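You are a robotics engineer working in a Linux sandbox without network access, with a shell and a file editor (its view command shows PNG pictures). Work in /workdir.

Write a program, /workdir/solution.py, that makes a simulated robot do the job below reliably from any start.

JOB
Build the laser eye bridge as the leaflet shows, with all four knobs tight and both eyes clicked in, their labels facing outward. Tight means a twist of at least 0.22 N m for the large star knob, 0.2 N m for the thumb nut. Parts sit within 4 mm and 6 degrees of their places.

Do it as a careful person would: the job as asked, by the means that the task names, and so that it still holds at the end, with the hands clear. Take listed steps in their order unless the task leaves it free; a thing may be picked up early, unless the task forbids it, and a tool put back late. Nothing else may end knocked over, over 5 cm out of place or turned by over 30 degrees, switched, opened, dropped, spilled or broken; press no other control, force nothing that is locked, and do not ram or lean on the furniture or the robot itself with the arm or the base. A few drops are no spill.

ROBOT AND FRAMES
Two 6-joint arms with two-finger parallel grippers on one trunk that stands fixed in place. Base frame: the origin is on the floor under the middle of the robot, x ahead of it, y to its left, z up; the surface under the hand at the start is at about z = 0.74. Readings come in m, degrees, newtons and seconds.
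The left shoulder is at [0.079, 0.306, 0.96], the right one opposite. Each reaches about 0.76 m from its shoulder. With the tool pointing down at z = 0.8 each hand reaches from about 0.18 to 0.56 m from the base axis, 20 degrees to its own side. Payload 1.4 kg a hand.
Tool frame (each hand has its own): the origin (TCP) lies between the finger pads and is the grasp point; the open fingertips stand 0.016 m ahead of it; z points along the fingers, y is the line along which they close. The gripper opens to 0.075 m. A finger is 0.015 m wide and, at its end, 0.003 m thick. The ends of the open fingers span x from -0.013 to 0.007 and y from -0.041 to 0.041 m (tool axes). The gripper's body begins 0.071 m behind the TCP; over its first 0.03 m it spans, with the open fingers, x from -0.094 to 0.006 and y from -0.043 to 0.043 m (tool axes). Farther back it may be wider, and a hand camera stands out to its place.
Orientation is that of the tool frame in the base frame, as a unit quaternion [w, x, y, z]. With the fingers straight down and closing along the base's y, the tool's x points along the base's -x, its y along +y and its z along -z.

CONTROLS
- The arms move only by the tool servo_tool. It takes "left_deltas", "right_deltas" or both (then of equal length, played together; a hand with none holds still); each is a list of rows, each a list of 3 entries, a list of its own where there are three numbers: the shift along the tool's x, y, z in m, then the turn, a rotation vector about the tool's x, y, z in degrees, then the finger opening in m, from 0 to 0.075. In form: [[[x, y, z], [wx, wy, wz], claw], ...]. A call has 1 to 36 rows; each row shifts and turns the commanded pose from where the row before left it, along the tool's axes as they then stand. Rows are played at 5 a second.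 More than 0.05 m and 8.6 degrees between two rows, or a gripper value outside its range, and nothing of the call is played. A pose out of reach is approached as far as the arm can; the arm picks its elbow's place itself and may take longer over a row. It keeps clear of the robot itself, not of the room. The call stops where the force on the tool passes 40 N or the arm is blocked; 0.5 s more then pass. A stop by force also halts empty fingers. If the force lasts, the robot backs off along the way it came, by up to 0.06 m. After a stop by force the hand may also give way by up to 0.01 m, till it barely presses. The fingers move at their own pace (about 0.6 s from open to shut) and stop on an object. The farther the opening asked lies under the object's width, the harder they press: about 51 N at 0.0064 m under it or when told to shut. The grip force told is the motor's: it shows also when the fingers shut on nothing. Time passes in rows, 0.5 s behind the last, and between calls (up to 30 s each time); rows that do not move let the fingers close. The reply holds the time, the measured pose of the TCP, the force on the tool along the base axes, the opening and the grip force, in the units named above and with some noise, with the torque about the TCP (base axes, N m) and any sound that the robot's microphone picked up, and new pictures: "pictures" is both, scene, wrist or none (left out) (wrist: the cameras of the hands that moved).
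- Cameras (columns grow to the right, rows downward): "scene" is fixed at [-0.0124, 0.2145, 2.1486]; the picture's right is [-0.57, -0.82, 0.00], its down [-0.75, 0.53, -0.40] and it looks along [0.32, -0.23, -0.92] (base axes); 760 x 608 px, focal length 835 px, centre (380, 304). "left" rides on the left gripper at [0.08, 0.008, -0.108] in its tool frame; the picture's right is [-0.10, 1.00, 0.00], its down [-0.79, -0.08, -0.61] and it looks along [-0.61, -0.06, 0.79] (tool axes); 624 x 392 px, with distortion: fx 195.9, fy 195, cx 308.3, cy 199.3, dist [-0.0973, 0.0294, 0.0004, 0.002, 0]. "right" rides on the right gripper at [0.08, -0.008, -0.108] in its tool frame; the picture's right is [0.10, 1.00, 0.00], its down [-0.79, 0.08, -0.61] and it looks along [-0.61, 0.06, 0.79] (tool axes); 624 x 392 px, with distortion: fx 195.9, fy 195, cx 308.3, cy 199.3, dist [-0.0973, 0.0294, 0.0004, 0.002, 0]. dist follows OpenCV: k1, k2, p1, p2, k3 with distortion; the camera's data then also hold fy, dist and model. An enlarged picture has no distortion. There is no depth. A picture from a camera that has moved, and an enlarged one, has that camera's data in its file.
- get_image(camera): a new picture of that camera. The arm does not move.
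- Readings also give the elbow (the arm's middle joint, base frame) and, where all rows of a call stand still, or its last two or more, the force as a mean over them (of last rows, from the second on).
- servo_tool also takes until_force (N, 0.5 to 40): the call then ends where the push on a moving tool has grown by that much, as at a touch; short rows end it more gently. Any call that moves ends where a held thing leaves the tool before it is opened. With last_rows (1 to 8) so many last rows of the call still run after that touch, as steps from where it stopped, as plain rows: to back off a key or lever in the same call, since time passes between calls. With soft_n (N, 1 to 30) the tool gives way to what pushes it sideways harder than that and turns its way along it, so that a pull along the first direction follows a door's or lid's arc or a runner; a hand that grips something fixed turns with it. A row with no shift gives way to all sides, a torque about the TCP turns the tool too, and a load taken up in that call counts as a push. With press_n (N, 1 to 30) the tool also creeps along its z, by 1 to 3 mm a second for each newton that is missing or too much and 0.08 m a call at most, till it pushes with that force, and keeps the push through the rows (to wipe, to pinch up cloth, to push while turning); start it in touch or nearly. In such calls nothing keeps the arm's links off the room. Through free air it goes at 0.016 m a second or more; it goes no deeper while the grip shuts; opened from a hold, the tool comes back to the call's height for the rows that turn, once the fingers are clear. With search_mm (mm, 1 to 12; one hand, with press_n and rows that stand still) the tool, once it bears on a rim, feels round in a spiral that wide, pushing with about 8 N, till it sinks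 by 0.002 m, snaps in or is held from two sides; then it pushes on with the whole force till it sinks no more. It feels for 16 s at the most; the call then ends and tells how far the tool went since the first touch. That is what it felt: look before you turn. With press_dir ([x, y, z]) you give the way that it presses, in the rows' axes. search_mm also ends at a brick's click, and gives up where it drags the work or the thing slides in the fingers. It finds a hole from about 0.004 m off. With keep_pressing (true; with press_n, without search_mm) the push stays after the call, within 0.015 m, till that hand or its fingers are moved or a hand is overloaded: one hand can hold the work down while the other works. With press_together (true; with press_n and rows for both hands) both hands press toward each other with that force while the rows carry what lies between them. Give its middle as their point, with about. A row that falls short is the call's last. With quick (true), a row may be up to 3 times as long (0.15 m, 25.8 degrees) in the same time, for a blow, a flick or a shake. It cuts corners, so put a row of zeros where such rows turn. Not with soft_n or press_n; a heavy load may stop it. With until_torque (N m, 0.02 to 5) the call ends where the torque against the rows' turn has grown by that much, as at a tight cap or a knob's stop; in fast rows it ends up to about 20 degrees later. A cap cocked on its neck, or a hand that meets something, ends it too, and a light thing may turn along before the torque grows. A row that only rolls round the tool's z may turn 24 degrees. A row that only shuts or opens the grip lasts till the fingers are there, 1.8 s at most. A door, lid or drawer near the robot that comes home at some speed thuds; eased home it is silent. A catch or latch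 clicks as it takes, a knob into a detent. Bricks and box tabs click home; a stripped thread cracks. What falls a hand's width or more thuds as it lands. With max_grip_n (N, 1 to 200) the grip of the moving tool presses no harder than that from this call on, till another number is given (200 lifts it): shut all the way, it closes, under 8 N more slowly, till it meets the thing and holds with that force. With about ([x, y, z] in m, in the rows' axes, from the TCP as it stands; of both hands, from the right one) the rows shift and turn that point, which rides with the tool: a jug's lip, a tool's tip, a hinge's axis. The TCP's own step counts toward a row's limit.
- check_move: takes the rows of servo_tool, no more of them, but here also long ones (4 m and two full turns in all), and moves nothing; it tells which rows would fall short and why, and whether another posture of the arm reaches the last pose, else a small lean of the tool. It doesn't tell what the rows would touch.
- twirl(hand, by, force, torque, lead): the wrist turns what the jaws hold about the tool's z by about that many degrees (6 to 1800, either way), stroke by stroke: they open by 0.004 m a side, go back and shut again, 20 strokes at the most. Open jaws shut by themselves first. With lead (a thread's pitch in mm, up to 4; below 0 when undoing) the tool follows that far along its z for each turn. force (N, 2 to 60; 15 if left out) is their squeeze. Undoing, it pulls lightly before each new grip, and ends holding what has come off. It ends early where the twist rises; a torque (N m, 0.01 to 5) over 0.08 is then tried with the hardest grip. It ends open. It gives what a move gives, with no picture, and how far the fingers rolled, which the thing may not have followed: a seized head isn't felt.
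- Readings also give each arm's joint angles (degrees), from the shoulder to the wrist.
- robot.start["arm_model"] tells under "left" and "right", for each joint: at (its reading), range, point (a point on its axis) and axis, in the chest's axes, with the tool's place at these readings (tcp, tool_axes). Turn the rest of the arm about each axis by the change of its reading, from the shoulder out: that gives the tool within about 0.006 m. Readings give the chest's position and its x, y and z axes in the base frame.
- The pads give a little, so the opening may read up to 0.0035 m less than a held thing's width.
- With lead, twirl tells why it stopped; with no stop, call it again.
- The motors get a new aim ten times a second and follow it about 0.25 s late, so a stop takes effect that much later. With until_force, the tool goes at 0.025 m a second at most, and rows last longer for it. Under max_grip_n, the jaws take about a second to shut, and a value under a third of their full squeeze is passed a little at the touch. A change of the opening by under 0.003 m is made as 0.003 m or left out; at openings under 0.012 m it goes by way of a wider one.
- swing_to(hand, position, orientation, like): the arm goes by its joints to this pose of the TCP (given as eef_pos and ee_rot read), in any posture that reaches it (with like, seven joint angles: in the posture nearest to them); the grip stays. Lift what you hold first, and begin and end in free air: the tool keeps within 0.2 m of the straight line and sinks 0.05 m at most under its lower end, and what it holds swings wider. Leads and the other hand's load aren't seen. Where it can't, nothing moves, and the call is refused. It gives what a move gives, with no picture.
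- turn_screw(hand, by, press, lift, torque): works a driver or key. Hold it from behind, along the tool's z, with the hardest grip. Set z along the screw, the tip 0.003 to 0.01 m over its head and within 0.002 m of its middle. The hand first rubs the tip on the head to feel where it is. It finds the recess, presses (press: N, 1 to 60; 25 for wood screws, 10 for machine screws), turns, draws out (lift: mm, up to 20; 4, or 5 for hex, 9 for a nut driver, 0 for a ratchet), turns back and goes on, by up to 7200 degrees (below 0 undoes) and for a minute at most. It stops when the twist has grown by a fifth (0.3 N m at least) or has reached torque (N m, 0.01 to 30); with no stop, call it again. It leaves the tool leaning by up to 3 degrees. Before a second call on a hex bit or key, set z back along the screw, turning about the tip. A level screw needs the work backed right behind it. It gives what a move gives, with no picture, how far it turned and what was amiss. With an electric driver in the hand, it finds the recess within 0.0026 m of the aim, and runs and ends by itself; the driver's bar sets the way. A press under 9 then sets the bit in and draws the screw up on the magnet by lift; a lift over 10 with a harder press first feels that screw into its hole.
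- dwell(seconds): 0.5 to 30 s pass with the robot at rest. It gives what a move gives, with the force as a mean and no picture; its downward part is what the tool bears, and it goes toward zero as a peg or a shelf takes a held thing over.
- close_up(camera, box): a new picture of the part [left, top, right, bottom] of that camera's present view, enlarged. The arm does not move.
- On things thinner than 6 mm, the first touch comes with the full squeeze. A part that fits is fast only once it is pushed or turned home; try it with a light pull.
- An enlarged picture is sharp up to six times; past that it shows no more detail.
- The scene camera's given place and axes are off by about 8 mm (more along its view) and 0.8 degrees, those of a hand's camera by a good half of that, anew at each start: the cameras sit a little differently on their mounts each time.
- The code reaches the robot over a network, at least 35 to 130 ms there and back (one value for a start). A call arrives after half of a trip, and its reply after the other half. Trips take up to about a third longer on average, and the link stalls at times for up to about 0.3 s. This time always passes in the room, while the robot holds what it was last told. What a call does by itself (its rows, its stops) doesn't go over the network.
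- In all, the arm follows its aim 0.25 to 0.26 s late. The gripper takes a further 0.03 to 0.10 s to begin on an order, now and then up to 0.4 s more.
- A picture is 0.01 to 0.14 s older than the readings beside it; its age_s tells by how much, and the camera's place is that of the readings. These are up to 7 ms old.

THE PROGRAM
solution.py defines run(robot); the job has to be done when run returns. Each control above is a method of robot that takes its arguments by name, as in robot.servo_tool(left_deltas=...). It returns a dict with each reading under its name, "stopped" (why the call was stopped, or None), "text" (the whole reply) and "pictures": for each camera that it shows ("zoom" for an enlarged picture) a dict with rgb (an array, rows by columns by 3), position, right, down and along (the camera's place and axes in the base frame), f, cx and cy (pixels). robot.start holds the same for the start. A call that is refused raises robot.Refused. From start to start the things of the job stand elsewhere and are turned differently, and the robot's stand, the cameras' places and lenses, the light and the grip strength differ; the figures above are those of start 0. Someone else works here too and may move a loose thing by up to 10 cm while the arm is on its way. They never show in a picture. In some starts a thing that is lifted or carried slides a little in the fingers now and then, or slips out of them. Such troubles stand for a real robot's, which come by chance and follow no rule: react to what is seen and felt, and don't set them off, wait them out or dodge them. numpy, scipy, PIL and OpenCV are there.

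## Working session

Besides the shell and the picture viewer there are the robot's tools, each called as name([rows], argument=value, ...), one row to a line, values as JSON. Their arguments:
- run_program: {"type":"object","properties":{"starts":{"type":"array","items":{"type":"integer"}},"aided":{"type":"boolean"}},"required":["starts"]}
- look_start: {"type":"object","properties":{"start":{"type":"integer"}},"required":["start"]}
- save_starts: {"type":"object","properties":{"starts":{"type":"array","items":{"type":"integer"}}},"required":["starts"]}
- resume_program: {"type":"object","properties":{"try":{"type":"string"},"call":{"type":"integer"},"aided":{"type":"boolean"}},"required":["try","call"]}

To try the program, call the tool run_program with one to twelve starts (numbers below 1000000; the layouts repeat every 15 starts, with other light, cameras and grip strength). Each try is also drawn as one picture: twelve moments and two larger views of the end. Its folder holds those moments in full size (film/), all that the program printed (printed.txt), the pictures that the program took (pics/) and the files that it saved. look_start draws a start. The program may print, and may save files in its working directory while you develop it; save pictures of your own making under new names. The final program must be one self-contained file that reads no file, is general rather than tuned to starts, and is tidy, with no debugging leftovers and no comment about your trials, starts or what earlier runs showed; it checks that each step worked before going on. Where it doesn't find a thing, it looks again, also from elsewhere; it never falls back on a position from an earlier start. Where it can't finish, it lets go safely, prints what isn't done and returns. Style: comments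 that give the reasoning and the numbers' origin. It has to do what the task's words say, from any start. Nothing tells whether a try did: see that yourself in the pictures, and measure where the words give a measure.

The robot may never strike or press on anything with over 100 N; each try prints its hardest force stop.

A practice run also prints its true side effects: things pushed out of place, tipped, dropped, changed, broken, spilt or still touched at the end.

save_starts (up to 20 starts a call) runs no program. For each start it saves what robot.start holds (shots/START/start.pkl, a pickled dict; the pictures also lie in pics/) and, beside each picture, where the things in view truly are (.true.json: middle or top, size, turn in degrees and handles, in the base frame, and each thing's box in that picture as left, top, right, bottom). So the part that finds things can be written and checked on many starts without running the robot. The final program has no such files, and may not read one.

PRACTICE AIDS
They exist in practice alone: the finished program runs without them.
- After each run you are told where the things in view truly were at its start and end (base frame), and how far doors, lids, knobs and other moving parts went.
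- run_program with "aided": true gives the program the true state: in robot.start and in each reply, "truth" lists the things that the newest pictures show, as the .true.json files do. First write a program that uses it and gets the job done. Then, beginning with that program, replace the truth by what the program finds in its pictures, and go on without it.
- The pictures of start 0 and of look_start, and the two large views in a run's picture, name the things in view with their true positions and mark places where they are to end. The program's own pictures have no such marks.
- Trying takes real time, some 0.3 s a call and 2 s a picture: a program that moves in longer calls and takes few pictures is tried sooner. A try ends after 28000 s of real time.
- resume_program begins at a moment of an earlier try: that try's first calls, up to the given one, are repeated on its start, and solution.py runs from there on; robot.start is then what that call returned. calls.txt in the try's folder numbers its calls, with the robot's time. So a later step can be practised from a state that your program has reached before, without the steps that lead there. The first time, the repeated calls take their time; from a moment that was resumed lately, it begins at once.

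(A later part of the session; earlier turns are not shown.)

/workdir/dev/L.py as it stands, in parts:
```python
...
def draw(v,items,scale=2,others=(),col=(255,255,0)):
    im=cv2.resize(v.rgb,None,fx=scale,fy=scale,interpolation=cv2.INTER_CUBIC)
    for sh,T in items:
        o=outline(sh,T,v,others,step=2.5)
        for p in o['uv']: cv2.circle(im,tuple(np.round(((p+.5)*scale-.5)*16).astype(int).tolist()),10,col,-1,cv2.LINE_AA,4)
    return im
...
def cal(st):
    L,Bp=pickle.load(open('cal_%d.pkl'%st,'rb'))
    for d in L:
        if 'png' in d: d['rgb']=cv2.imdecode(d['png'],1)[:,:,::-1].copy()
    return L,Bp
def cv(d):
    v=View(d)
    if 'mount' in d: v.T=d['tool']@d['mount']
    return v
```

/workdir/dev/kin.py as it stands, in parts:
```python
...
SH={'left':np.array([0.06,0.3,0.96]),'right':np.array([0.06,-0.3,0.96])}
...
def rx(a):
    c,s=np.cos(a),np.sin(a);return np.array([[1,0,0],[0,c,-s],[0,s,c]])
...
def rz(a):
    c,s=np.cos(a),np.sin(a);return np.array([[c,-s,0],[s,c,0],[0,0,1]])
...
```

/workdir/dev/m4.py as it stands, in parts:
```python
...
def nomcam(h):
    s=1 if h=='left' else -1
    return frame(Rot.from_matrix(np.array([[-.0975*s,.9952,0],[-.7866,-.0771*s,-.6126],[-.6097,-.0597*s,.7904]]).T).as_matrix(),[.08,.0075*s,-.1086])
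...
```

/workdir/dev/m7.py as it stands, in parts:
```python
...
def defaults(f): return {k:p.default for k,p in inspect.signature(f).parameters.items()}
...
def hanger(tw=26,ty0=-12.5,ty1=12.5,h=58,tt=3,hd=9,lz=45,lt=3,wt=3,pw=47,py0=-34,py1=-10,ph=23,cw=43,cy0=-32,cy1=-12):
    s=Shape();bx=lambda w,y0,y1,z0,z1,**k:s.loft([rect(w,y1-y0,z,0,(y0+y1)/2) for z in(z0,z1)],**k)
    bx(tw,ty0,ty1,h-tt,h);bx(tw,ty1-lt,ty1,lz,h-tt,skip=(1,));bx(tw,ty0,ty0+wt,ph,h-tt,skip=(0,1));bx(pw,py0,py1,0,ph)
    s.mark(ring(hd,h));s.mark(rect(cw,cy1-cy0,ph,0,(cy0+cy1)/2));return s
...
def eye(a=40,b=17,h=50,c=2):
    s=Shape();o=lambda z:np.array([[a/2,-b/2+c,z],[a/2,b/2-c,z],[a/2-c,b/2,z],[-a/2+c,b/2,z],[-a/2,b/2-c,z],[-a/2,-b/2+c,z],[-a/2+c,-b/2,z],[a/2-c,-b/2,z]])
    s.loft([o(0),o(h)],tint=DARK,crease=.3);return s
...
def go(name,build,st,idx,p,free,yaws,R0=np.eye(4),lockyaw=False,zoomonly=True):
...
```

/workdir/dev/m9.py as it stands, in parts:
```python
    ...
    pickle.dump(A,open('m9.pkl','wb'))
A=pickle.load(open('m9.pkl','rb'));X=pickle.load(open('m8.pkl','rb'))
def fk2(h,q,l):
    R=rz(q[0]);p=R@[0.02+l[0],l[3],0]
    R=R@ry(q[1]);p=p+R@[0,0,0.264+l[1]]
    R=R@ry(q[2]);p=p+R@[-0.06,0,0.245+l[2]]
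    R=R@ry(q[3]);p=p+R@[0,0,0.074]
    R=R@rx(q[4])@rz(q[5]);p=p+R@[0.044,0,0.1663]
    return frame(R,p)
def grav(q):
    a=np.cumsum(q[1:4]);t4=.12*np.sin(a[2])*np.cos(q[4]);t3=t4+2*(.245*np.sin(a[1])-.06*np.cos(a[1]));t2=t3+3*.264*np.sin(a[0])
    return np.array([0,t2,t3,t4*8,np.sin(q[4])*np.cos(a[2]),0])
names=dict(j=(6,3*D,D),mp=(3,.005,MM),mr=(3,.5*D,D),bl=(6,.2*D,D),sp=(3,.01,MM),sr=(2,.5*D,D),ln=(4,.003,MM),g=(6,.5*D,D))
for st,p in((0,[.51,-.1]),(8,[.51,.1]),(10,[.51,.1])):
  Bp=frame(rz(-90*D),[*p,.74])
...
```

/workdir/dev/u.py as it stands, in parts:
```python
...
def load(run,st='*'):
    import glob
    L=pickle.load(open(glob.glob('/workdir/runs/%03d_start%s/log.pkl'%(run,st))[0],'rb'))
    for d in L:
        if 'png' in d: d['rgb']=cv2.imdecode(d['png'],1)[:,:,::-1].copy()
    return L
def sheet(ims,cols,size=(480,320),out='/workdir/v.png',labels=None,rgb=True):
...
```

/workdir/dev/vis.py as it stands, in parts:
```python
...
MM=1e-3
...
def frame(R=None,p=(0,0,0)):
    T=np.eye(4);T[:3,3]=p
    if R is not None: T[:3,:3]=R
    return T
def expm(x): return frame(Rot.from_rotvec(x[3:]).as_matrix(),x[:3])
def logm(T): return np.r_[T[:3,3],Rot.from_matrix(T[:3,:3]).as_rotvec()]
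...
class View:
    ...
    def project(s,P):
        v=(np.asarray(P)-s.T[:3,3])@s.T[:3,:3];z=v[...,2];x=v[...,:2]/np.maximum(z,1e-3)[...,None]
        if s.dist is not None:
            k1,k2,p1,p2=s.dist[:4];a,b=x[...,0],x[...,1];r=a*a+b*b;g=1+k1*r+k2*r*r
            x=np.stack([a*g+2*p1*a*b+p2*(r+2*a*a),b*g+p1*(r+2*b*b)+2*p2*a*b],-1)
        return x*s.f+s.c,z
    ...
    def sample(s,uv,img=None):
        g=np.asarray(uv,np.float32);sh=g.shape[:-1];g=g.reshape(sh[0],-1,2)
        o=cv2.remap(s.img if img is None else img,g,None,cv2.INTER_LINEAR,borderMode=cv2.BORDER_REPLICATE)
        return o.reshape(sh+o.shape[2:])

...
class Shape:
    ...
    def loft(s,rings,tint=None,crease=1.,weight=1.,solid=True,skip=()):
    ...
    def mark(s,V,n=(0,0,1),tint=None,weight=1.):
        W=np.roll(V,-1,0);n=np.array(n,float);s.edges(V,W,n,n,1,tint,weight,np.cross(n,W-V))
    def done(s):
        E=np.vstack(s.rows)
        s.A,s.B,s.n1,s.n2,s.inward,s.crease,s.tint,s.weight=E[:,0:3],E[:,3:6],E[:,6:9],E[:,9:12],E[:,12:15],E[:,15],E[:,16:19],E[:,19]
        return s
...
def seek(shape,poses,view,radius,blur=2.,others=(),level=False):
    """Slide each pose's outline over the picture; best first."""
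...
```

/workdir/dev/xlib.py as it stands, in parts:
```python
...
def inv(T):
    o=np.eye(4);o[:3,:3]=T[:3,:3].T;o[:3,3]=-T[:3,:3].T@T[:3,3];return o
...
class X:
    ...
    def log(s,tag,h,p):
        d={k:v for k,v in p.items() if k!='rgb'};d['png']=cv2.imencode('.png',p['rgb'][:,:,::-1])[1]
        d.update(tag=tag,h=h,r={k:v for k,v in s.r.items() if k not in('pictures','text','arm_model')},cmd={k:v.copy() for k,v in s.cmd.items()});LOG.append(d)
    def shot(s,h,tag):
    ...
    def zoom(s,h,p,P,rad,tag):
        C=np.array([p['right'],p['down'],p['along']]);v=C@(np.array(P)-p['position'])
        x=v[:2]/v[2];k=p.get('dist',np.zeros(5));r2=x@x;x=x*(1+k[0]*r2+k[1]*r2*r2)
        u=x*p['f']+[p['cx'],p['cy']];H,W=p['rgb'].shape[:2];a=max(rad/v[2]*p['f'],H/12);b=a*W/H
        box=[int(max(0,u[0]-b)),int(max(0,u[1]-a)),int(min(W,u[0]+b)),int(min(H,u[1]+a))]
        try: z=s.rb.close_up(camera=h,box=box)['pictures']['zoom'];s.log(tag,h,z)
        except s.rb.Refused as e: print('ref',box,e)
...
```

```bash
cd /workdir/dev
cat > m10.py <<'E'
from L import *
from m4 import B,nomcam
from scipy.optimize import least_squares
src=open('m9.py').read();exec(src[src.index("A=pickle.load(open('m9.pkl'"):src.index('for st,p in')])
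names['ln']=(4,.0015,MM);names['g']=(6,.25*D,D);names['sr']=(2,.7*D,D)
for st,p in((0,[.51,-.1]),(8,[.51,.1]),(10,[.51,.1])):
  Bp=frame(rz(-90*D),[*p,.74]);L,_=pickle.load(open('cal_%d.pkl'%st,'rb'))
  for h in SH:
    O=[o for o in A[st] if o['h']==h and o['good']>.85];use=tuple(names)
    def unpack(x):
        P={};i=0
        for k in use: P[k]=x[i:i+names[k][0]]*names[k][1];i+=names[k][0]
        return P
    tl=lambda o,P:frame(p=SH[h])@expm(np.r_[P['sp'],P['sr'],0])@fk2(h,o['q']+P['j']-P['bl']*o['dir']+P['g']*grav(o['q']),P['ln'])
    mt=lambda P:frame(p=P['mp'])@nomcam(h)@expm(np.r_[0,0,0,P['mr']])
    def res(x):
        P=unpack(x);r=np.array([logm(inv(tl(o,P)@mt(P)@o['P'])@Bp) for o in O])/([MM]*3+[D]*3)
        return np.r_[(r/[.25,.25,.25,.1,.1,.1]).ravel(),x]
    s=least_squares(res,np.zeros(sum(names[k][0] for k in use)),loss='soft_l1');P=unpack(s.x)
    print(st,h,' '.join('%s%s'%(k,P[k]/names[k][2]) for k in use))
    if st==0: print(np.array([(tl(o,P)@mt(P)@o['P'])[:3,3]-o['p'] for o in X if o['h']==h]).T*1e3)
    for d in L:
        if d['h']==h: d['tool'],d['mount']=tl(d,P),mt(P)
  pickle.dump((L,Bp),open('cal_%d.pkl'%st,'wb'))
E
python3 m10.py
cat > m11.py <<'E'
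from m7 import *
I=[]
go('spacer',spacer,0,range(63,72,2),[.31,.256,.74],['h','hd'],[0])
H=lambda tw=27.6,ty0=-13.2,ty1=13.2,h=58,tt=3,hd=9.4,lz=43,lt=3.5,wt=3.6,pw=46.8,py0=-35.4,py1=-9.6,ph=22,cw=42.9,cy0=-32.4,cy1=-12.6:hanger(**locals())
I+=go('hanger',H,0,range(135,144,2),[.32,-.342,.74],[k for k in defaults(hanger) if k!='h'],range(0,360,10))
I+=go('strip',strip,0,range(145,154,2),[.45,-.437,.74],['w','h'],range(0,180,6))
I+=go('eye',eye,0,range(155,162,2),[.414,-.272,.7485],['a','b','c'],range(0,180,10),frame(rx(90*D))@frame(p=[0,0,-.025]))[:1]
I+=go('bar',bar,8,[86,89,92,95,98,101,85,88,91,94,97,100],[.345,.086,.74],['l','w','h','hd','sx','sd','sh'],range(0,180,4))[:2]
I+=go('rack',rack,8,[50,53,56,59,62,65,74,77],[.63,.39,.74],['l','w','h'],[90])[:1]
I+=go('post',post,8,[50,53,56,59,49,55,61,73,79],[.63,.36,.746],['d','z1','c','sd','z0'],[90])[:2]
sheet(I,3,(624,392))
E
python3 m11.py
python3 - <<'E'
import json,glob
for i in range(15):
    S={}
    for f in glob.glob('/workdir/shots/%d/pics/*.true.json'%i):
        J=json.load(open(f))
        J=J if isinstance(J,list) else J.get('things',J)
        for t in J: S[(t['name'],tuple(t['centre']))]=t
    print(i,' | '.join('%s %d %d y%s'%(k[0].split()[-1],k[1][0]*1e3,k[1][1]*1e3,t.get('yaw')) for k,t in sorted(S.items()) if k[0].split()[-1] in('bar','strip','eye','hanger')))
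E
```

```text
0 left j[ 0.06  0.32 -0.1   2.54 -0.18 -0.12] mp[ 2.07 -1.49 -1.47] mr[ 0.3  -0.43 -0.24] bl[ 0.16  0.04 -0.01  0.01  0.03  0.03] sp[16.3   1.03 -3.62] sr[ 0.19 -0.46] ln[-0.69 -0.09 -0.32 -0.92] g[-0.    0.2   0.02  0.35  0.27  0.  ]
[[ 3.23  4.69  4.81  5.68  4.73  3.81  4.2   3.25  4.45  4.04  6.16  4.95  5.02  5.01]
 [ 0.01  0.05 -0.11 -0.25  0.88  3.38  1.8   0.16 -1.76 -1.12  2.22  0.35 -0.11 -0.13]
 [-1.06 -1.57 -1.35 -1.24 -0.99  0.28  0.25  0.42 -0.17  0.28 -0.56 -0.28 -0.65 -0.56]]
0 right j[-0.98  0.94  0.36 -2.74 -3.26  0.23] mp[ 0.97 -2.16 -5.4 ] mr[ 0.07 -0.18 -0.07] bl[0.14 0.02 0.01 0.01 0.06 0.03] sp[-3.21 -3.01  0.17] sr[-0.12 -1.14] ln[-1.85 -0.66 -0.06  0.01] g[-0.    0.13 -0.05  0.39  0.38  0.  ]
[[ 5.73  9.33  7.05  6.51  5.19]
 [ 0.07 -2.29 -0.88  0.85 -0.45]
 [-0.89 -5.18 -2.68 -3.06 -1.93]]
8 left j[ 0.14  0.55  0.55  1.18  0.53 -1.48] mp[ 2.46 -0.04  9.61] mr[0.23 0.06 0.01] bl[0.14 0.05 0.02 0.01 0.05 0.04] sp[12.99 -0.32 -2.44] sr[ 0.15 -0.71] ln[-1.19 -0.58  0.02  1.14] g[-0.   -0.01 -0.    0.1   0.12  0.  ]
8 right j[ 0.26 -0.72  0.61 -0.46  1.29  1.15] mp[-2.42 -9.05  0.03] mr[-0.1  -0.11  0.08] bl[ 0.14  0.07 -0.   -0.    0.03  0.01] sp[2.91 0.55 0.12] sr[-0.62 -0.16] ln[ 0.3   0.53  0.28 -0.47] g[ 0.    0.47  0.01 -0.05  0.26  0.  ]
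10 left j[ 0.32  0.89  0.2  -0.81  1.72 -2.27] mp[ 0.85 -2.42 -1.01] mr[0.37 0.24 0.17] bl[0.16 0.02 0.   0.01 0.03 0.05] sp[ 2.71  4.43 -1.24] sr[ 0.17 -0.97] ln[-1.07  0.05  0.47  0.33] g[-0.    0.   -0.01  0.15  0.19  0.  ]
10 right j[-0.36  0.66  0.57 -0.54  0.18  0.54] mp[-1.9  -0.71  1.35] mr[-0.04 -0.09 -0.03] bl[ 0.11  0.05 -0.02 -0.01 -0.04 -0.02] sp[ 2.31  3.04 -0.01] sr[-0.67 -1.05] ln[-0.11 -0.4  -0.69 -0.36] g[ 0.    0.23 -0.    0.04  0.27  0.  ]
spacer 0.39 [314.4  256.46 739.33] 0.6254179358016663
med 0.086 h=17.97(0.02) hd=9.01(0.01)
   z [739.07 738.64 738.91 738.86 738.98] x [313.16 314.53 314.57 315.52 314.56]
hanger 0.44 [ 324.62 -342.55  739.21] -74.02002361952411
med 0.157 tw=29.67(0.01) ty0=-13.31(0.01) ty1=13.38(0.02) tt=3.56(0.01) hd=9.90(0.02) lz=43.20(0.03) lt=3.63(0.02) wt=3.72(0.01) pw=47.24(0.02) py0=-35.59(0.02) py1=-9.41(0.02) ph=22.11(0.01) cw=43.24(0.02) cy0=-32.59(0.02) cy1=-12.36(0.02)
   z [737.58 738.   738.31 738.2  737.37] x [323.   325.19 325.12 324.98 324.28]
strip 0.74 [ 455.34 -437.61  738.66] 76.38778313811535
med 0.077 w=24.10(0.02) h=15.01(0.02)
   z [738.83 739.23 739.48 739.35 739.63] x [455.72 455.64 455.41 455.12 455.2 ]
eye 0.4 [ 393.41 -267.13  745.74] 78.58663243095725
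med 0.094 a=37.26(0.09) b=16.20(0.05) c=-0.49(0.08)
   z [745.74 745.74 745.68 744.55] x [393.41 393.41 393.26 395.27]
bar 0.63 [349.57  86.43 736.8 ] 95.93714959848627
med 0.090 l=289.86(0.03) w=17.85(0.01) h=15.96(0.01) hd=9.86(0.02) sx=45.09(0.02) sd=7.88(0.02) sh=27.96(0.04)
   z [737.12 737.09 736.81 737.6  736.96 737.57 736.19 736.2  735.64 736.41 735.94 735.95] x [349.43 349.57 349.32 349.8  349.49 349.79 349.51 349.62 349.78 350.54 350.29 350.99]
rack 0.6 [635.1  389.91 737.28] 89.9684053663502
med 0.057 l=120.93(0.03) w=60.41(0.03) h=31.34(0.02)
   z [738.99 739.32 738.85 739.42 739.04 739.41 738.97 738.85] x [636.08 636.05 636.05 636.18 635.89 635.62 636.56 636.31]
post 0.65 [634.89 359.89 748.  ] 89.36992822557568
med 0.337 d=18.86(0.01) z1=108.77(0.07) c=1.01(0.06) sd=7.16(0.01) z0=23.90(0.08)
   z [747.25 747.35 747.5  747.89 747.21 747.89 747.53 748.15 747.18] x [634.63 634.6  634.61 634.61 635.27 634.05 634.32 634.59 634.38]
0 bar 665 -280 y-100.0 | eye 414 -272 y-101.0 | eye 558 -557 y-10.0 | strip 450 -437 y-104.0 | hanger 310 -345 y-74.0 | hanger 319 -466 y-38.0
1 bar 523 -354 y-1.0 | eye 360 -243 y156.0 | eye 598 -122 y33.0 | strip 713 -452 y-174.0 | hanger 353 -22 y118.0 | hanger 442 -227 y-179.0
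2 bar 675 -198 y86.0 | eye 237 -171 y25.0 | eye 356 -147 y157.0 | strip 389 -473 y136.0 | hanger 536 -247 y-32.0 | hanger 564 -130 y123.0
3 bar 628 -46 y86.0 | eye 516 -415 y144.0 | eye 622 -456 y-18.0 | strip 520 -203 y162.0 | hanger 421 -384 y2.0 | hanger 735 -189 y142.0
4 bar 616 -102 y83.0 | eye 582 -392 y-98.0 | eye 704 -262 y173.0 | strip 328 -421 y-14.0 | hanger 419 -140 y-75.0 | hanger 432 -324 y-168.0
5 bar 619 -218 y-67.0 | eye 342 -61 y79.0 | eye 395 -173 y-107.0 | strip 436 -240 y176.0 | hanger 262 53 y70.0 | hanger 583 -406 y-148.0
6 bar 619 -233 y-87.0 | eye 470 -495 y70.0 | eye 545 -310 y-12.0 | strip 675 -447 y-81.0 | hanger 362 -464 y-42.0 | hanger 756 -320 y-125.0
7 bar 626 -80 y75.0 | eye 371 -228 y122.0 | eye 534 -424 y47.0 | strip 338 -340 y55.0 | hanger 442 -122 y-86.0 | hanger 602 -322 y-30.0
8 bar 345 86 y-84.0 | eye 556 -92 y-113.0 | eye 762 -323 y-75.0 | strip 443 -286 y69.0 | hanger 455 -103 y-22.0 | hanger 489 -425 y-51.0
9 bar 662 -242 y3.0 | eye 405 16 y-127.0 | eye 562 -103 y-9.0 | strip 405 -138 y153.0 | hanger 422 -265 y-178.0 | hanger 585 -342 y93.0
10 bar 698 -297 y-106.0 | eye 227 -124 y-179.0 | eye 380 -106 y-136.0 | strip 559 -338 y56.0 | hanger 416 13 y172.0 | hanger 477 -179 y-65.0
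11 bar 662 -182 y-81.0 | eye 406 -83 y-105.0 | eye 540 -278 y123.0 | strip 406 -328 y-33.0 | hanger 517 -393 y111.0 | hanger 571 -185 y23.0
12 bar 651 -100 y-88.0 | eye 378 49 y-42.0 | eye 605 133 y-82.0 | strip 428 -408 y-2.0 | hanger 380 -42 y68.0 | hanger 478 -82 y-64.0
13 bar 634 -228 y-89.0 | eye 346 -286 y-85.0 | eye 536 -344 y106.0 | strip 625 -472 y-82.0 | hanger 261 -61 y78.0 | hanger 497 -222 y19.0
14 bar 660 -146 y75.0 | eye 371 -174 y-95.0 | eye 455 -554 y95.0 | strip 709 -538 y-50.0 | hanger 396 -353 y-38.0 | hanger 411 -263 y-25.0
```

View /workdir/v.png

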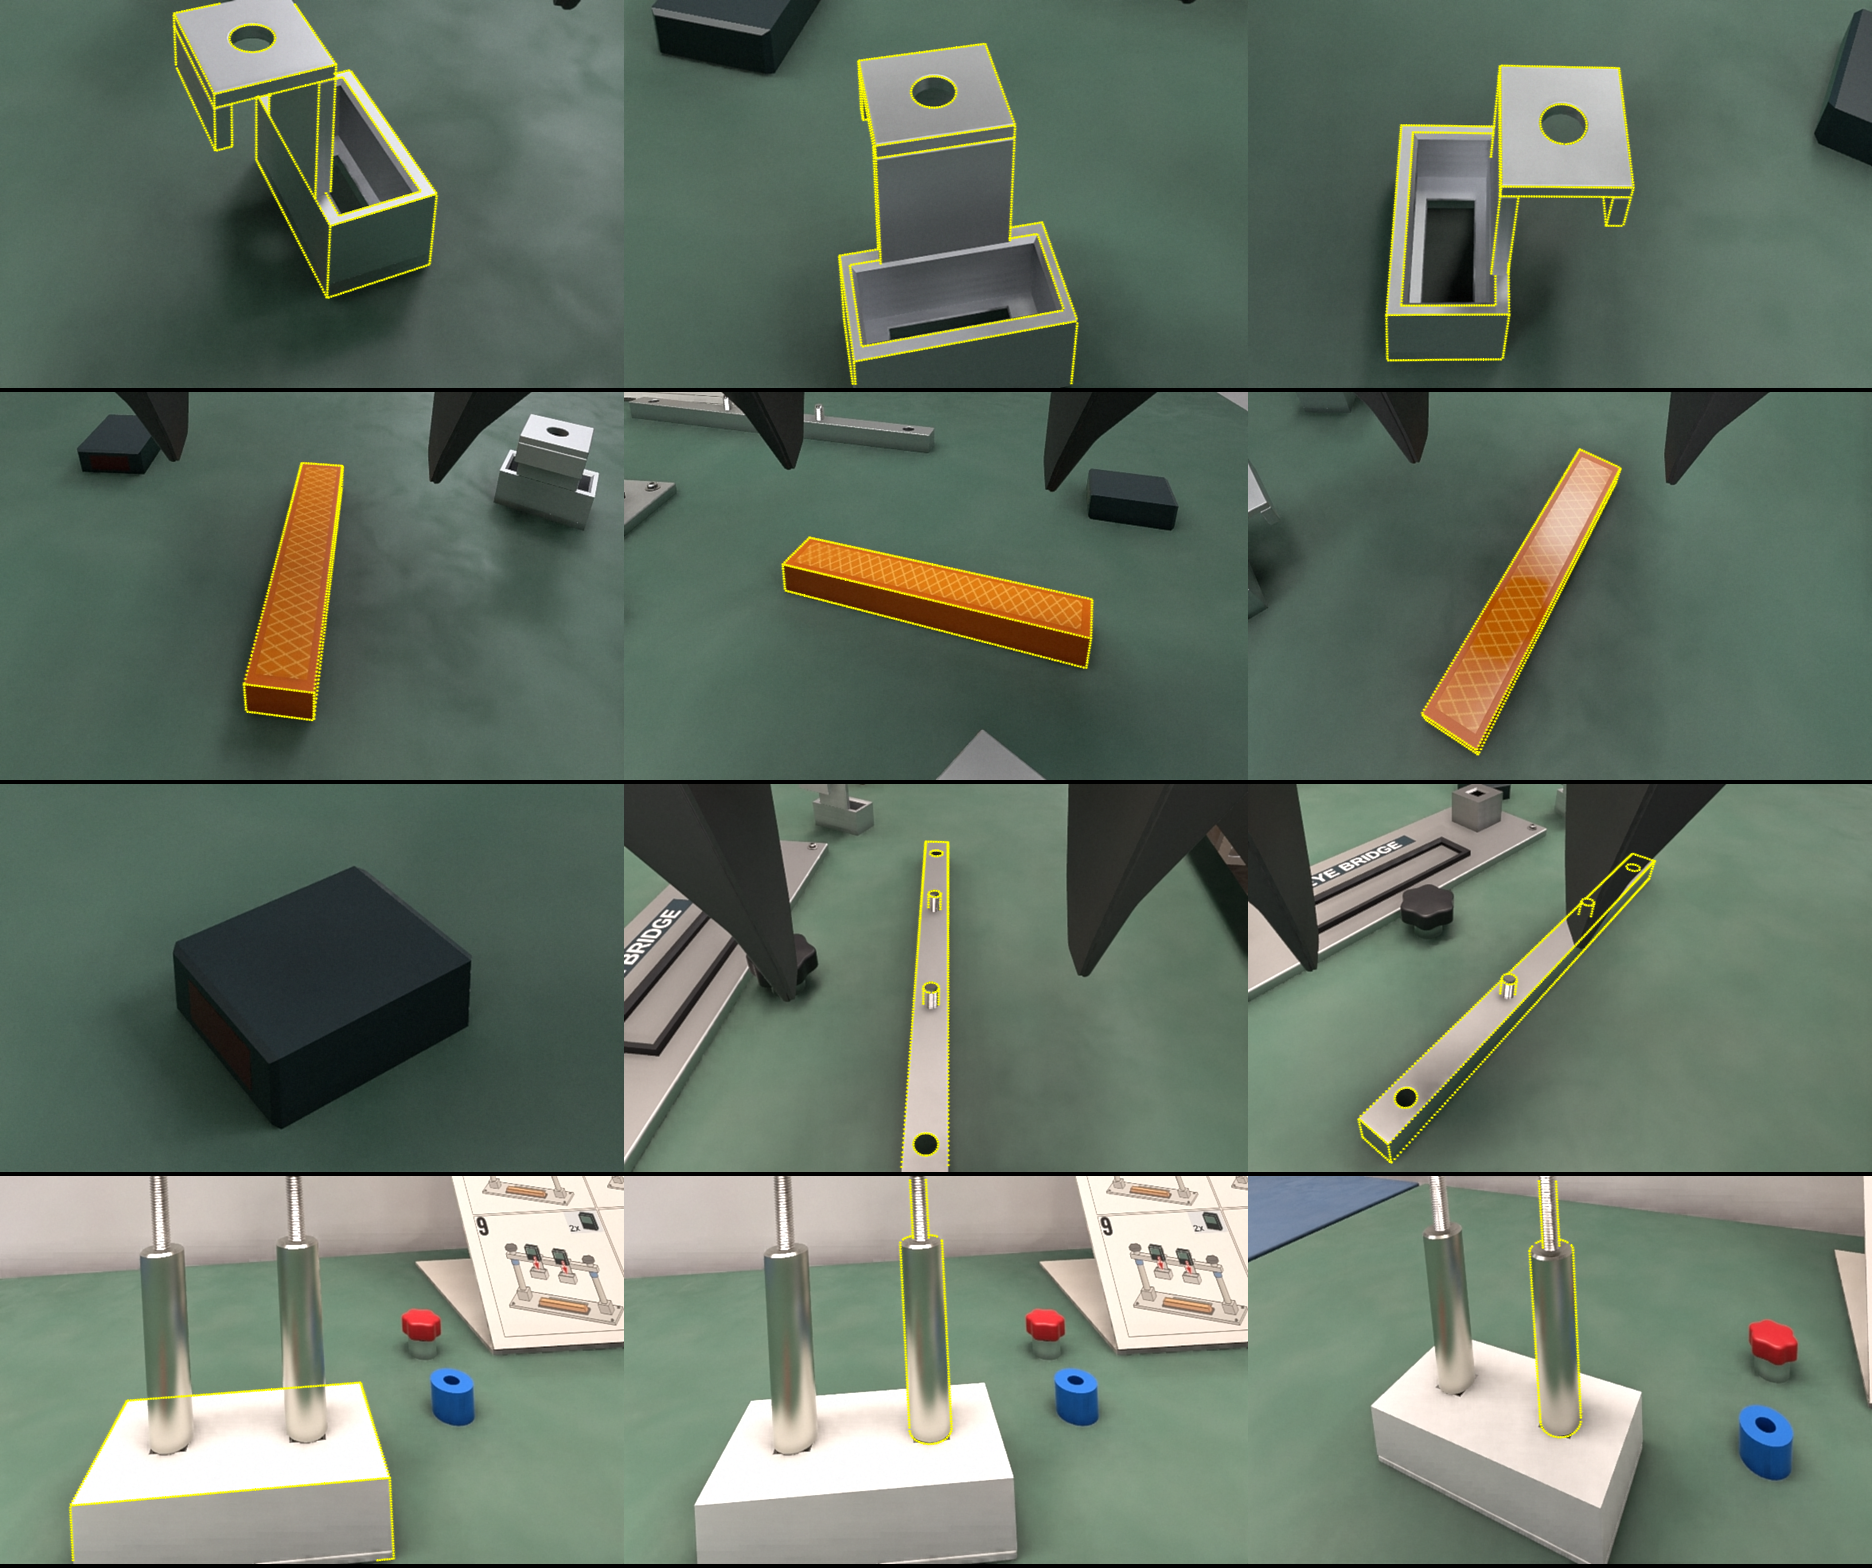

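```bash
cd /workdir/dev; cat > m12.py <<'E'
from m7 import *
I=[]
I+=go('eye',eye,0,range(159,168,2),[.419,-.272,.7485],['a','b','c'],range(0,180,10),frame(rx(90*D))@frame(p=[0,0,-.025]))[:2]
L,Bp=cal(8);I.append(L[79]['rgb'][::-1,::-1])
for st in(0,3,6,8,10,14):
    p=pickle.load(open('/workdir/shots/%d/start.pkl'%st,'rb'))['pictures']['scene'];v=View(p)
    a,b=np.meshgrid(np.arange(800,-800,-2.5),np.arange(1100,100,-2.5));P=np.stack([b,a,0*a+740],-1)*MM
    im=v.sample(v.project(P)[0]).astype(np.uint8).copy()
    for y in range(-800,800,100): u=int((800-y)/2.5);cv2.line(im,(u,0),(u,8),(255,255,0));cv2.putText(im,str(y),(u-10,20),0,.35,(255,255,0))
    for x in range(100,1100,100): u=int((1100-x)/2.5);cv2.line(im,(0,u),(8,u),(255,255,0));cv2.putText(im,str(x),(10,u+4),0,.35,(255,255,0))
    I.append(im);print(st,p['position'])
sheet(I,3,(640,400))
E
python3 m12.py
```

```text
eye 0.37 [ 393.71 -267.51  748.28] 78.59373285647044
med 0.095 a=40.61(0.04) b=14.81(0.02) c=0.50(0.05)
   z [746.37 746.56 746.22 747.16 747.17] x [392.97 394.01 394.63 394.78 392.97]
0 [-0.01  0.21  2.15]
3 [0.06 0.42 1.7 ]
6 [ 0.26 -0.13  1.92]
8 [0.23 0.24 1.82]
10 [0.11 0.99 1.07]
14 [0.07 0.12 2.15]
```

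View /workdir/v.png

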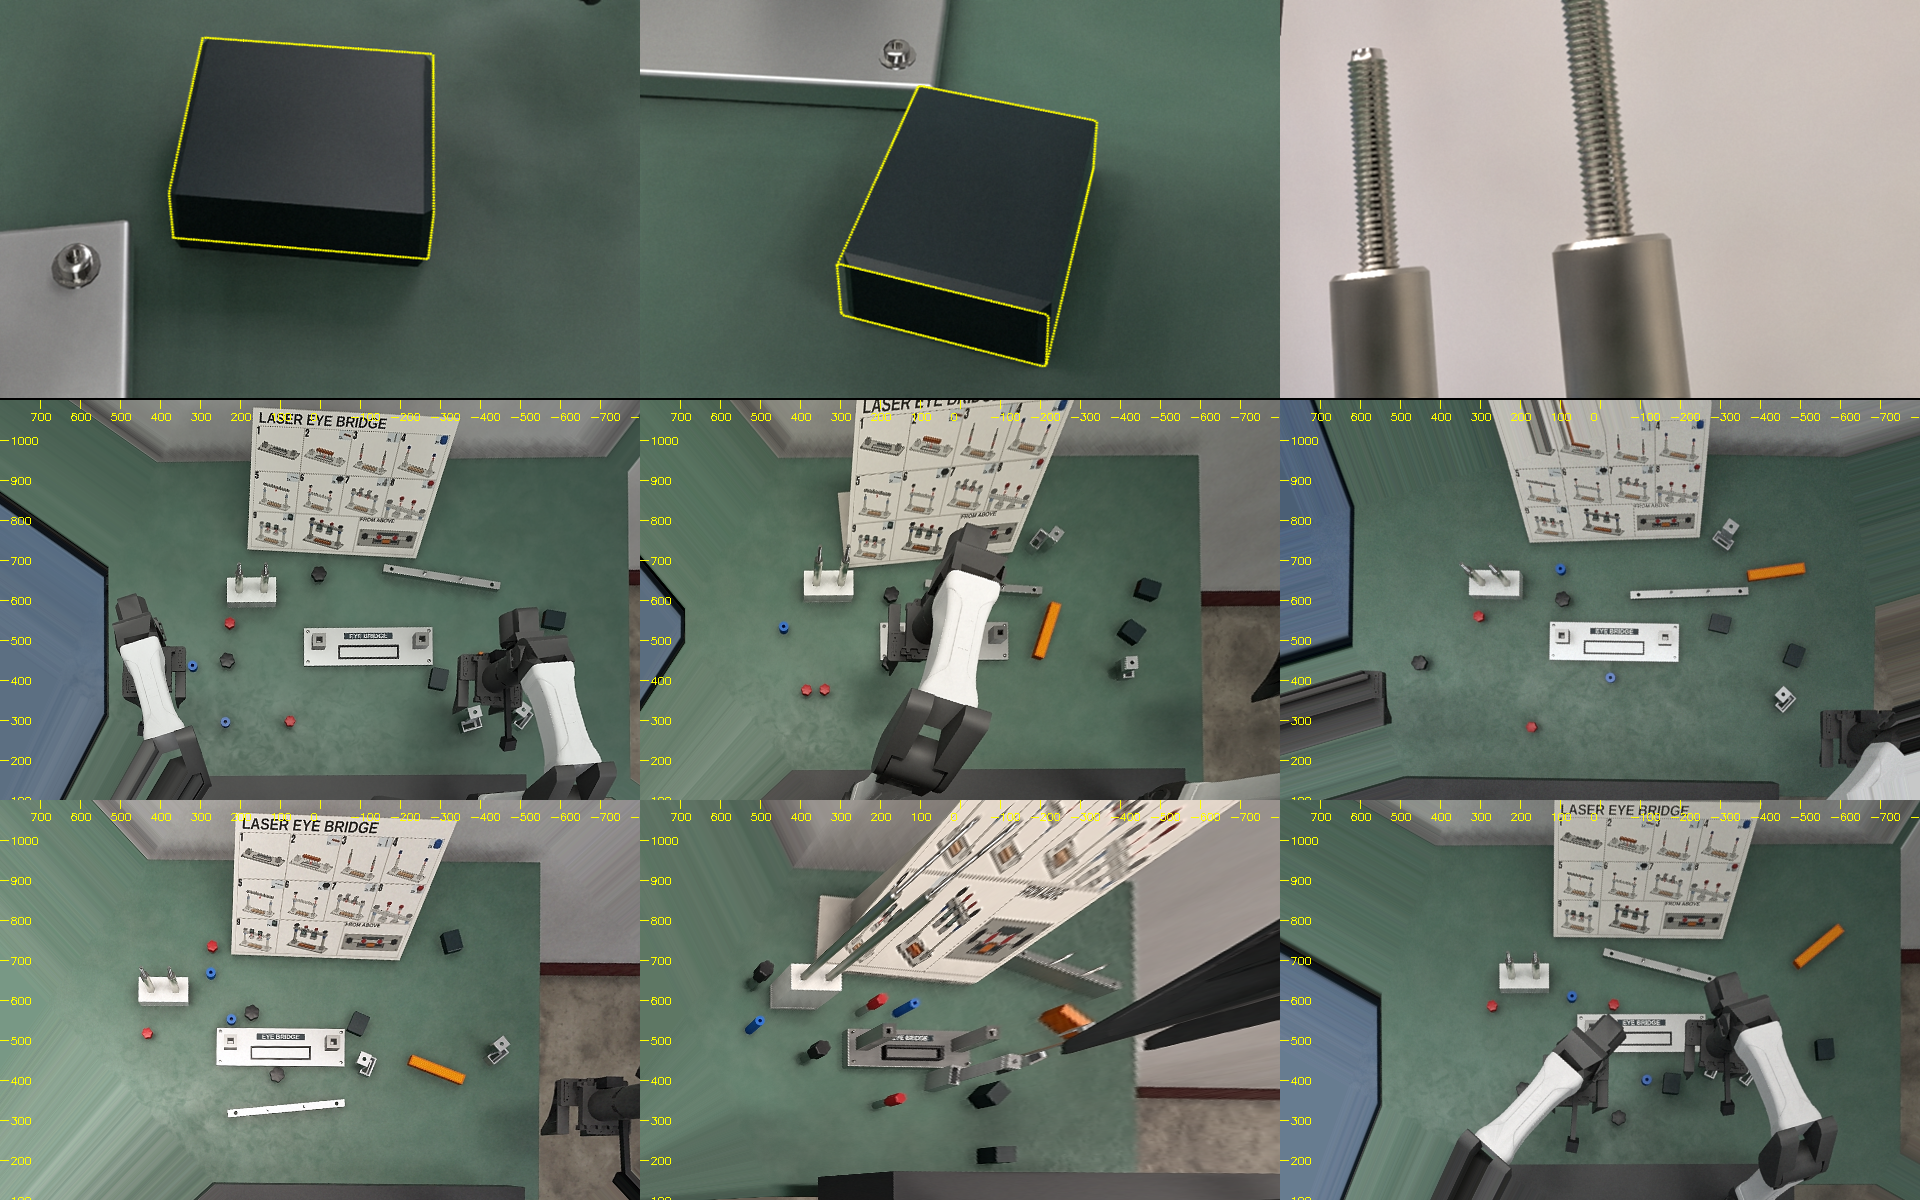

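```bash
cd /workdir/dev; cat > m13.py <<'E'
from m7 import *
L,Bp=cal(0);R0=frame(rx(90*D))@frame(p=[0,0,-.025]);I=[]
V=[cv(L[i]) for i in range(159,168,2)]
for b,c in((16,2),(17,2),(16,1.5),(17,1.5),(17,1)):
    sh=eye(40,b,50,c).done();out=[]
    for v in V:
        s=seek(sh,[frame(rz(a*D),[.3935,-.2675,.739+b/2e3])@R0 for a in(77,79,81)],v,20,2,level=True)
        T,q,n,C=fit(sh,s[0][1],[v],[.002]*3+[.003,.003,.05],(4,3,2,1.5),axes=inv(R0));out+=[q,(T[2,3]*1e3-b/2)]
        if (b,c)==(16,2): I.append(draw(v,[(sh,T)],1)[::-1,::-1])
    print(b,c,np.array(out))
def board(w=420,h=297,t=30):
    s=Shape();t=t*D;V=np.array([[-w/2,0,0],[w/2,0,0],[w/2,h*np.sin(t),h*np.cos(t)],[-w/2,h*np.sin(t),h*np.cos(t)]]);s.mark(V,(0,-np.cos(t),np.sin(t)),tint=-DARK);return s
obs=[]
for st in(0,1,2,4,5,7,8,9,11,12,13,14):
    p=pickle.load(open('/workdir/shots/%d/start.pkl'%st,'rb'))['pictures']['scene'];v=View(p);best=[]
    for t in(35,40,45,50,55):
        sh=board(t=t).done();s=seek(sh,[frame(rz(a*D),[.72,0,.74]) for a in range(-98,-81,2)],v,80,3,level=True)
        T,q,n,C=fit(sh,s[0][1],[v],[.01,.01,.001,.03,.002,.05],(6,4,3,2,1.5));best.append((q,t,T))
    q,t,T=max(best,key=lambda e:e[0]);print(st,round(q,2),t,T[:3,3]*1e3,Rot.from_matrix(T[:3,:3]).as_euler('ZYX')/D)
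    if st in(0,8,14,5): I.append(draw(v,[(board(t=t).done(),T)],1))
sheet(I,3,(624,392))
E
python3 m13.py
```

```text
16 2 [  0.16 739.01   0.13 739.38   0.2  739.85   0.13 739.14   0.15 739.01]
17 2 [  0.17 739.12   0.13 739.41   0.2  739.62   0.14 739.04   0.14 738.96]
16 1.5 [  0.16 739.06   0.14 739.52   0.19 739.45   0.14 739.26   0.15 738.78]
17 1.5 [  0.16 739.28   0.3  743.95   0.19 739.15   0.14 739.16   0.15 738.71]
17 1 [  0.3  743.2    0.28 741.88   0.2  739.28   0.14 739.05   0.14 738.67]
0 0.81 35 [716.72 -26.2  739.95] [-92.98  -0.05   1.98]
1 0.86 40 [702.51 -14.7  739.45] [-84.17  -0.08   6.36]
2 0.83 40 [756.67 115.73 739.58] [-86.38  -0.07   7.3 ]
4 0.88 45 [748.18   3.16 739.34] [-91.19  -0.05   6.94]
5 0.83 35 [742.44 104.82 739.79] [-86.78   0.03   1.95]
7 1.0 35 [716.36  15.1  738.49] [-83.     0.04   3.39]
8 0.84 35 [707.82  13.67 739.99] [-92.02  -0.02   2.21]
9 0.88 40 [755.68  85.67 739.7 ] [-86.46   0.01   6.49]
11 1.0 35 [ 748.91 -112.31  739.68] [-90.51  -0.07   3.87]
12 0.83 35 [725.33 152.72 740.05] [-80.24  -0.02   0.4 ]
13 0.83 40 [688.03 -99.5  739.82] [-93.6   -0.24   6.72]
14 0.81 35 [756.45 -92.38 739.94] [-90.72  -0.03   2.61]
```

View /workdir/v.png

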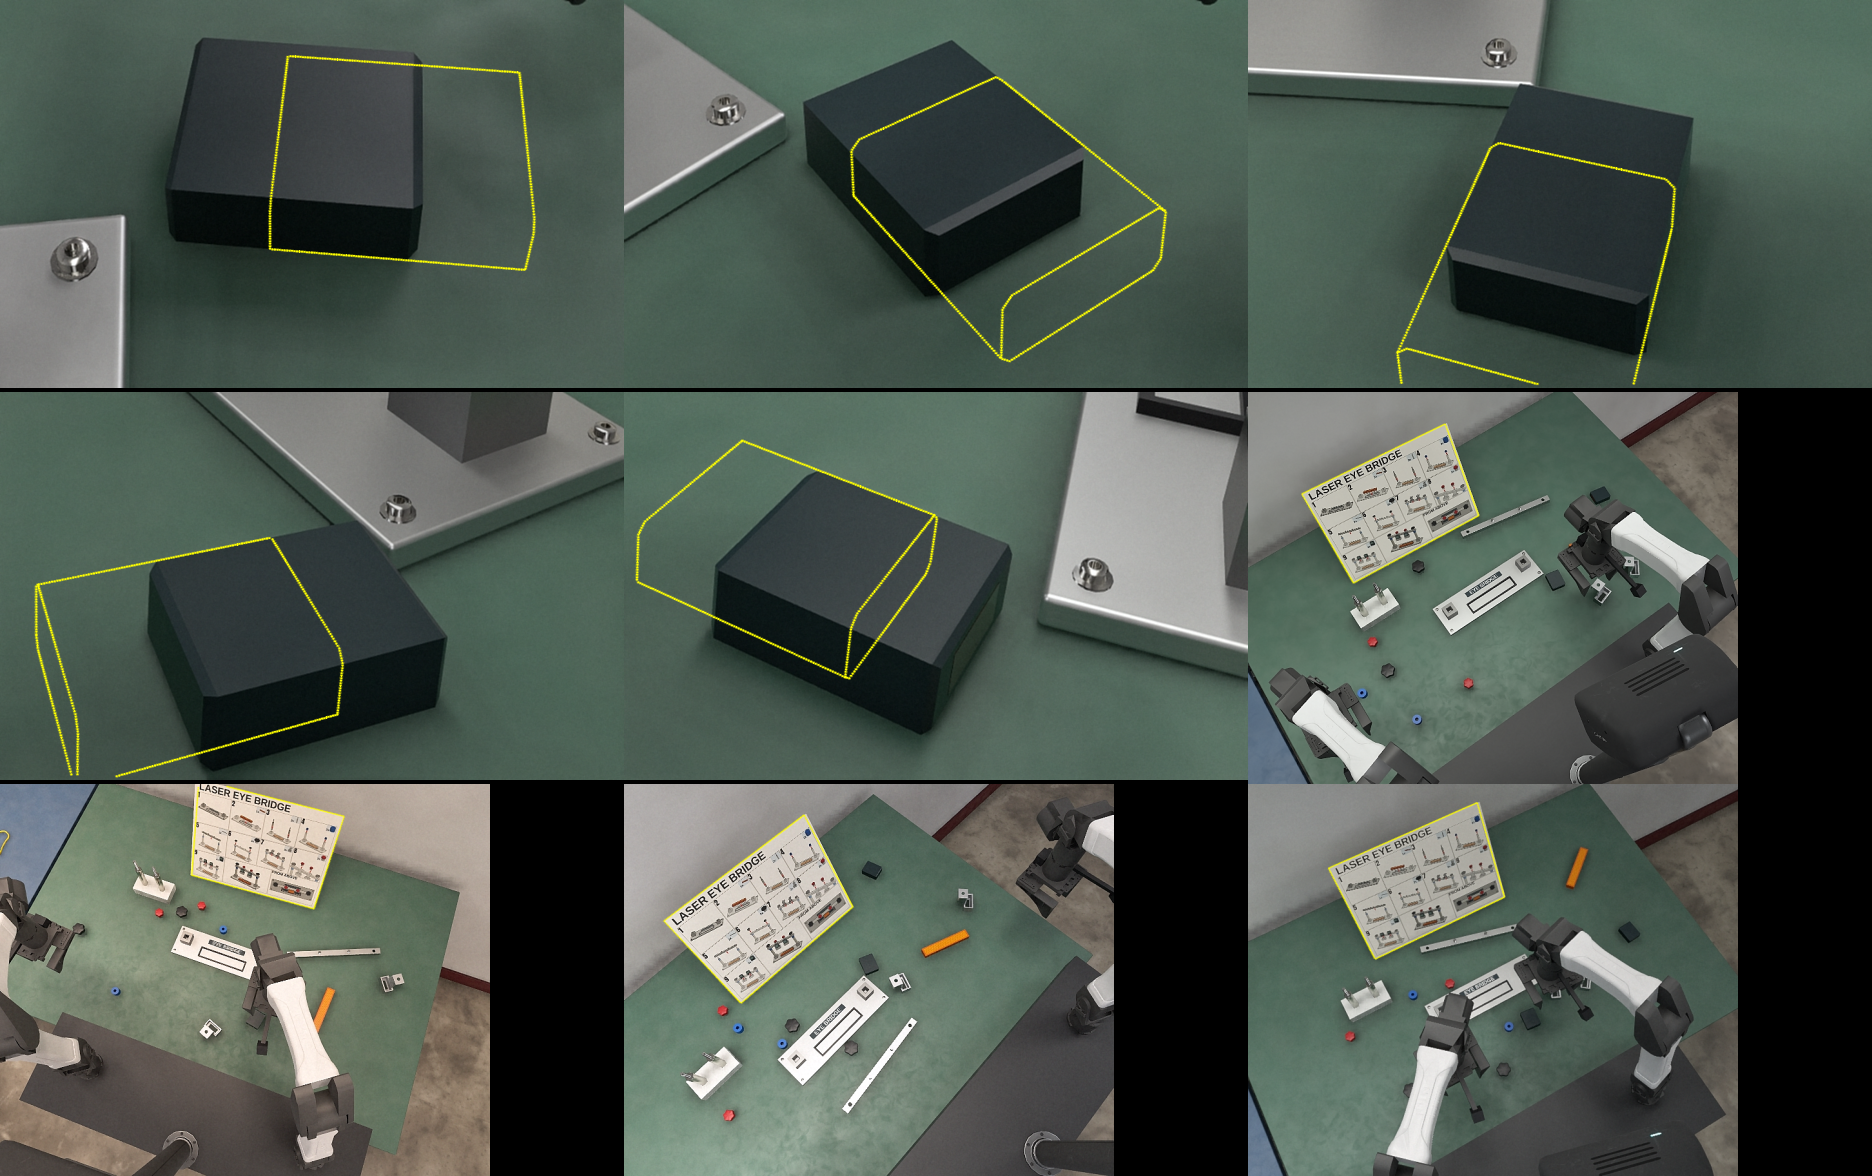

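```bash
cd /workdir/dev; cat > m14.py <<'E'
from m7 import *
def eye2(a=40,b=16,h=50,c=2):
    s=Shape();o=lambda x:np.array([[x,b/2,c],[x,b/2,h-c],[x,b/2-c,h],[x,-b/2+c,h],[x,-b/2,h-c],[x,-b/2,c],[x,-b/2+c,0],[x,b/2-c,0]])
    s.loft([o(-a/2),o(a/2)],tint=DARK,crease=.3);return s
I=go('eye',eye2,0,range(159,168,2),[.419,-.272,.7475],['a','b','c'],range(0,180,10),frame(rx(90*D))@frame(p=[0,0,-.025]))
L,Bp=cal(10)
I+=[L[i]['rgb'] for i in(52,53,55)]
import json
for st in(2,7,12):
    p=pickle.load(open('/workdir/shots/%d/start.pkl'%st,'rb'))['pictures'];I.append(p['left']['rgb'][::-1,::-1])
sheet(I,3,(624,392))
p=pickle.load(open('/workdir/shots/0/start.pkl','rb'));print({k:(v if k not in('pictures',) else 0) for k,v in p.items() if k not in('text','arm_model')})
for st in range(15):
    p=pickle.load(open('/workdir/shots/%d/start.pkl'%st,'rb'));print(st,p['left_eef_pos'],p['right_eef_pos'],p['left_ee_rot'],p['pictures']['scene']['position'],p['pictures']['scene']['rgb'].shape,p['pictures']['left']['rgb'].shape,round(p['pictures']['left']['f']),p['pictures']['right']['rgb'].shape)
E
python3 m14.py
```

```text
eye 0.35 [ 393.24 -267.36  746.86] 78.65273217035501
med 0.079 a=39.83(0.02) b=16.87(0.02) c=1.39(0.02)
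   z [746.92 747.03 747.11 747.82 747.91] x [393.29 393.62 393.62 393.98 392.73]
{'stopped': None, 'time_s': 0.0, 'left_eef_pos': [0.3011, 0.3928, 0.9665], 'left_ee_rot': [-0.005, -0.001, 1.0, 0.004], 'left_contact_force': [0.5, 0.3, 0.1], 'left_moment': [-0.01, 0.03, -0.06], 'left_width': 0.0749, 'left_finger_force': 0.0, 'left_joint angles': [-17.7, 6.6, 0.0, 100.9, 73.0, 90.6, -17.6], 'left_elbow': [0.1079, 0.315, 1.222], 'right_eef_pos': [0.2835, -0.2735, 0.9679], 'right_ee_rot': [-0.001, 0.0, 1.0, 0.002], 'right_contact_force': [0.1, -0.5, -0.2], 'right_moment': [-0.03, -0.01, 0.0], 'right_width': 0.0749, 'right_finger_force': 0.1, 'right_joint angles': [5.5, -0.6, 0.0, 108.0, 72.7, 89.8, 5.5], 'right_elbow': [0.0768, -0.2979, 1.2241], 'chest position': [0.0, 0.0, 0.9599], 'chest axes': [[1.0, 0.0, 0.0], [0.0, 1.0, 0.0], [0.0, 0.0, 1.0]], 'pictures': 0}
0 [0.3011, 0.3928, 0.9665] [0.2835, -0.2735, 0.9679] [-0.005, -0.001, 1.0, 0.004] [-0.01  0.21  2.15] (608, 760, 3) (392, 624, 3) 196 (392, 624, 3)
1 [0.2711, 0.449, 0.9652] [0.2945, -0.1558, 1.0182] [-0.001, -0.002, 1.0, 0.007] [ 0.21 -0.22  1.89] (608, 760, 3) (392, 624, 3) 196 (392, 624, 3)
2 [0.2752, 0.4472, 0.9668] [0.2471, -0.478, 0.9888] [-0.002, -0.002, 1.0, 0.005] [0.28 0.24 1.84] (608, 760, 3) (392, 624, 3) 196 (392, 624, 3)
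3 [0.3385, 0.2042, 0.9684] [0.2713, -0.45, 1.0174] [-0.002, -0.001, 1.0, 0.006] [0.06 0.42 1.7 ] (608, 760, 3) (392, 624, 3) 196 (392, 624, 3)
4 [0.2465, 0.4866, 0.9674] [0.3131, -0.1171, 0.9685] [-0.002, -0.001, 1.0, 0.005] [ 0.16 -0.16  1.84] (608, 760, 3) (392, 624, 3) 196 (392, 624, 3)
5 [0.2589, 0.4706, 0.9669] [0.3202, -0.0915, 0.9687] [0.0, -0.002, 1.0, 0.007] [ 0.15 -0.09  1.88] (608, 760, 3) (392, 624, 3) 196 (392, 624, 3)
6 [0.2916, 0.4179, 0.9677] [0.2263, -0.5045, 1.0205] [0.001, -0.003, 1.0, 0.006] [ 0.26 -0.13  1.92] (608, 760, 3) (392, 624, 3) 196 (392, 624, 3)
7 [0.2564, 0.469, 0.9665] [0.3109, -0.1169, 0.9686] [-0.004, -0.001, 1.0, 0.004] [ 0.23 -0.02  1.84] (608, 760, 3) (392, 624, 3) 196 (392, 624, 3)
8 [0.2423, 0.4848, 0.9665] [0.2813, -0.4409, 0.9661] [-0.002, -0.001, 1.0, 0.006] [0.23 0.24 1.82] (608, 760, 3) (392, 624, 3) 196 (392, 624, 3)
9 [0.2772, 0.4407, 0.9675] [0.3389, -0.2001, 0.968] [-0.001, -0.001, 1.0, 0.006] [0.25 0.11 1.85] (608, 760, 3) (392, 624, 3) 196 (392, 624, 3)
10 [0.262, 0.4657, 0.9667] [0.3079, -0.1264, 0.9684] [-0.001, -0.002, 1.0, 0.005] [0.11 0.99 1.07] (608, 760, 3) (392, 624, 3) 196 (392, 624, 3)
11 [0.2823, 0.4335, 0.9659] [0.2875, -0.1677, 0.9979] [-0.001, -0.002, 1.0, 0.006] [ 0.25 -0.07  1.81] (608, 760, 3) (392, 624, 3) 196 (392, 624, 3)
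12 [0.2394, 0.4882, 1.0263] [0.321, -0.0947, 0.9685] [-0.002, 0.001, 1.0, 0.007] [0.19 0.31 1.84] (608, 760, 3) (392, 624, 3) 196 (392, 624, 3)
13 [0.2732, 0.4442, 0.9658] [0.2831, -0.176, 1.0071] [-0.003, 0.0, 1.0, 0.005] [0.15 0.24 1.88] (608, 760, 3) (392, 624, 3) 196 (392, 624, 3)
14 [0.2613, 0.0751, 1.0113] [0.3379, -0.2024, 0.9683] [-0.001, 0.003, 1.0, -0.005] [0.07 0.12 2.15] (608, 760, 3) (392, 624, 3) 196 (392, 624, 3)
```

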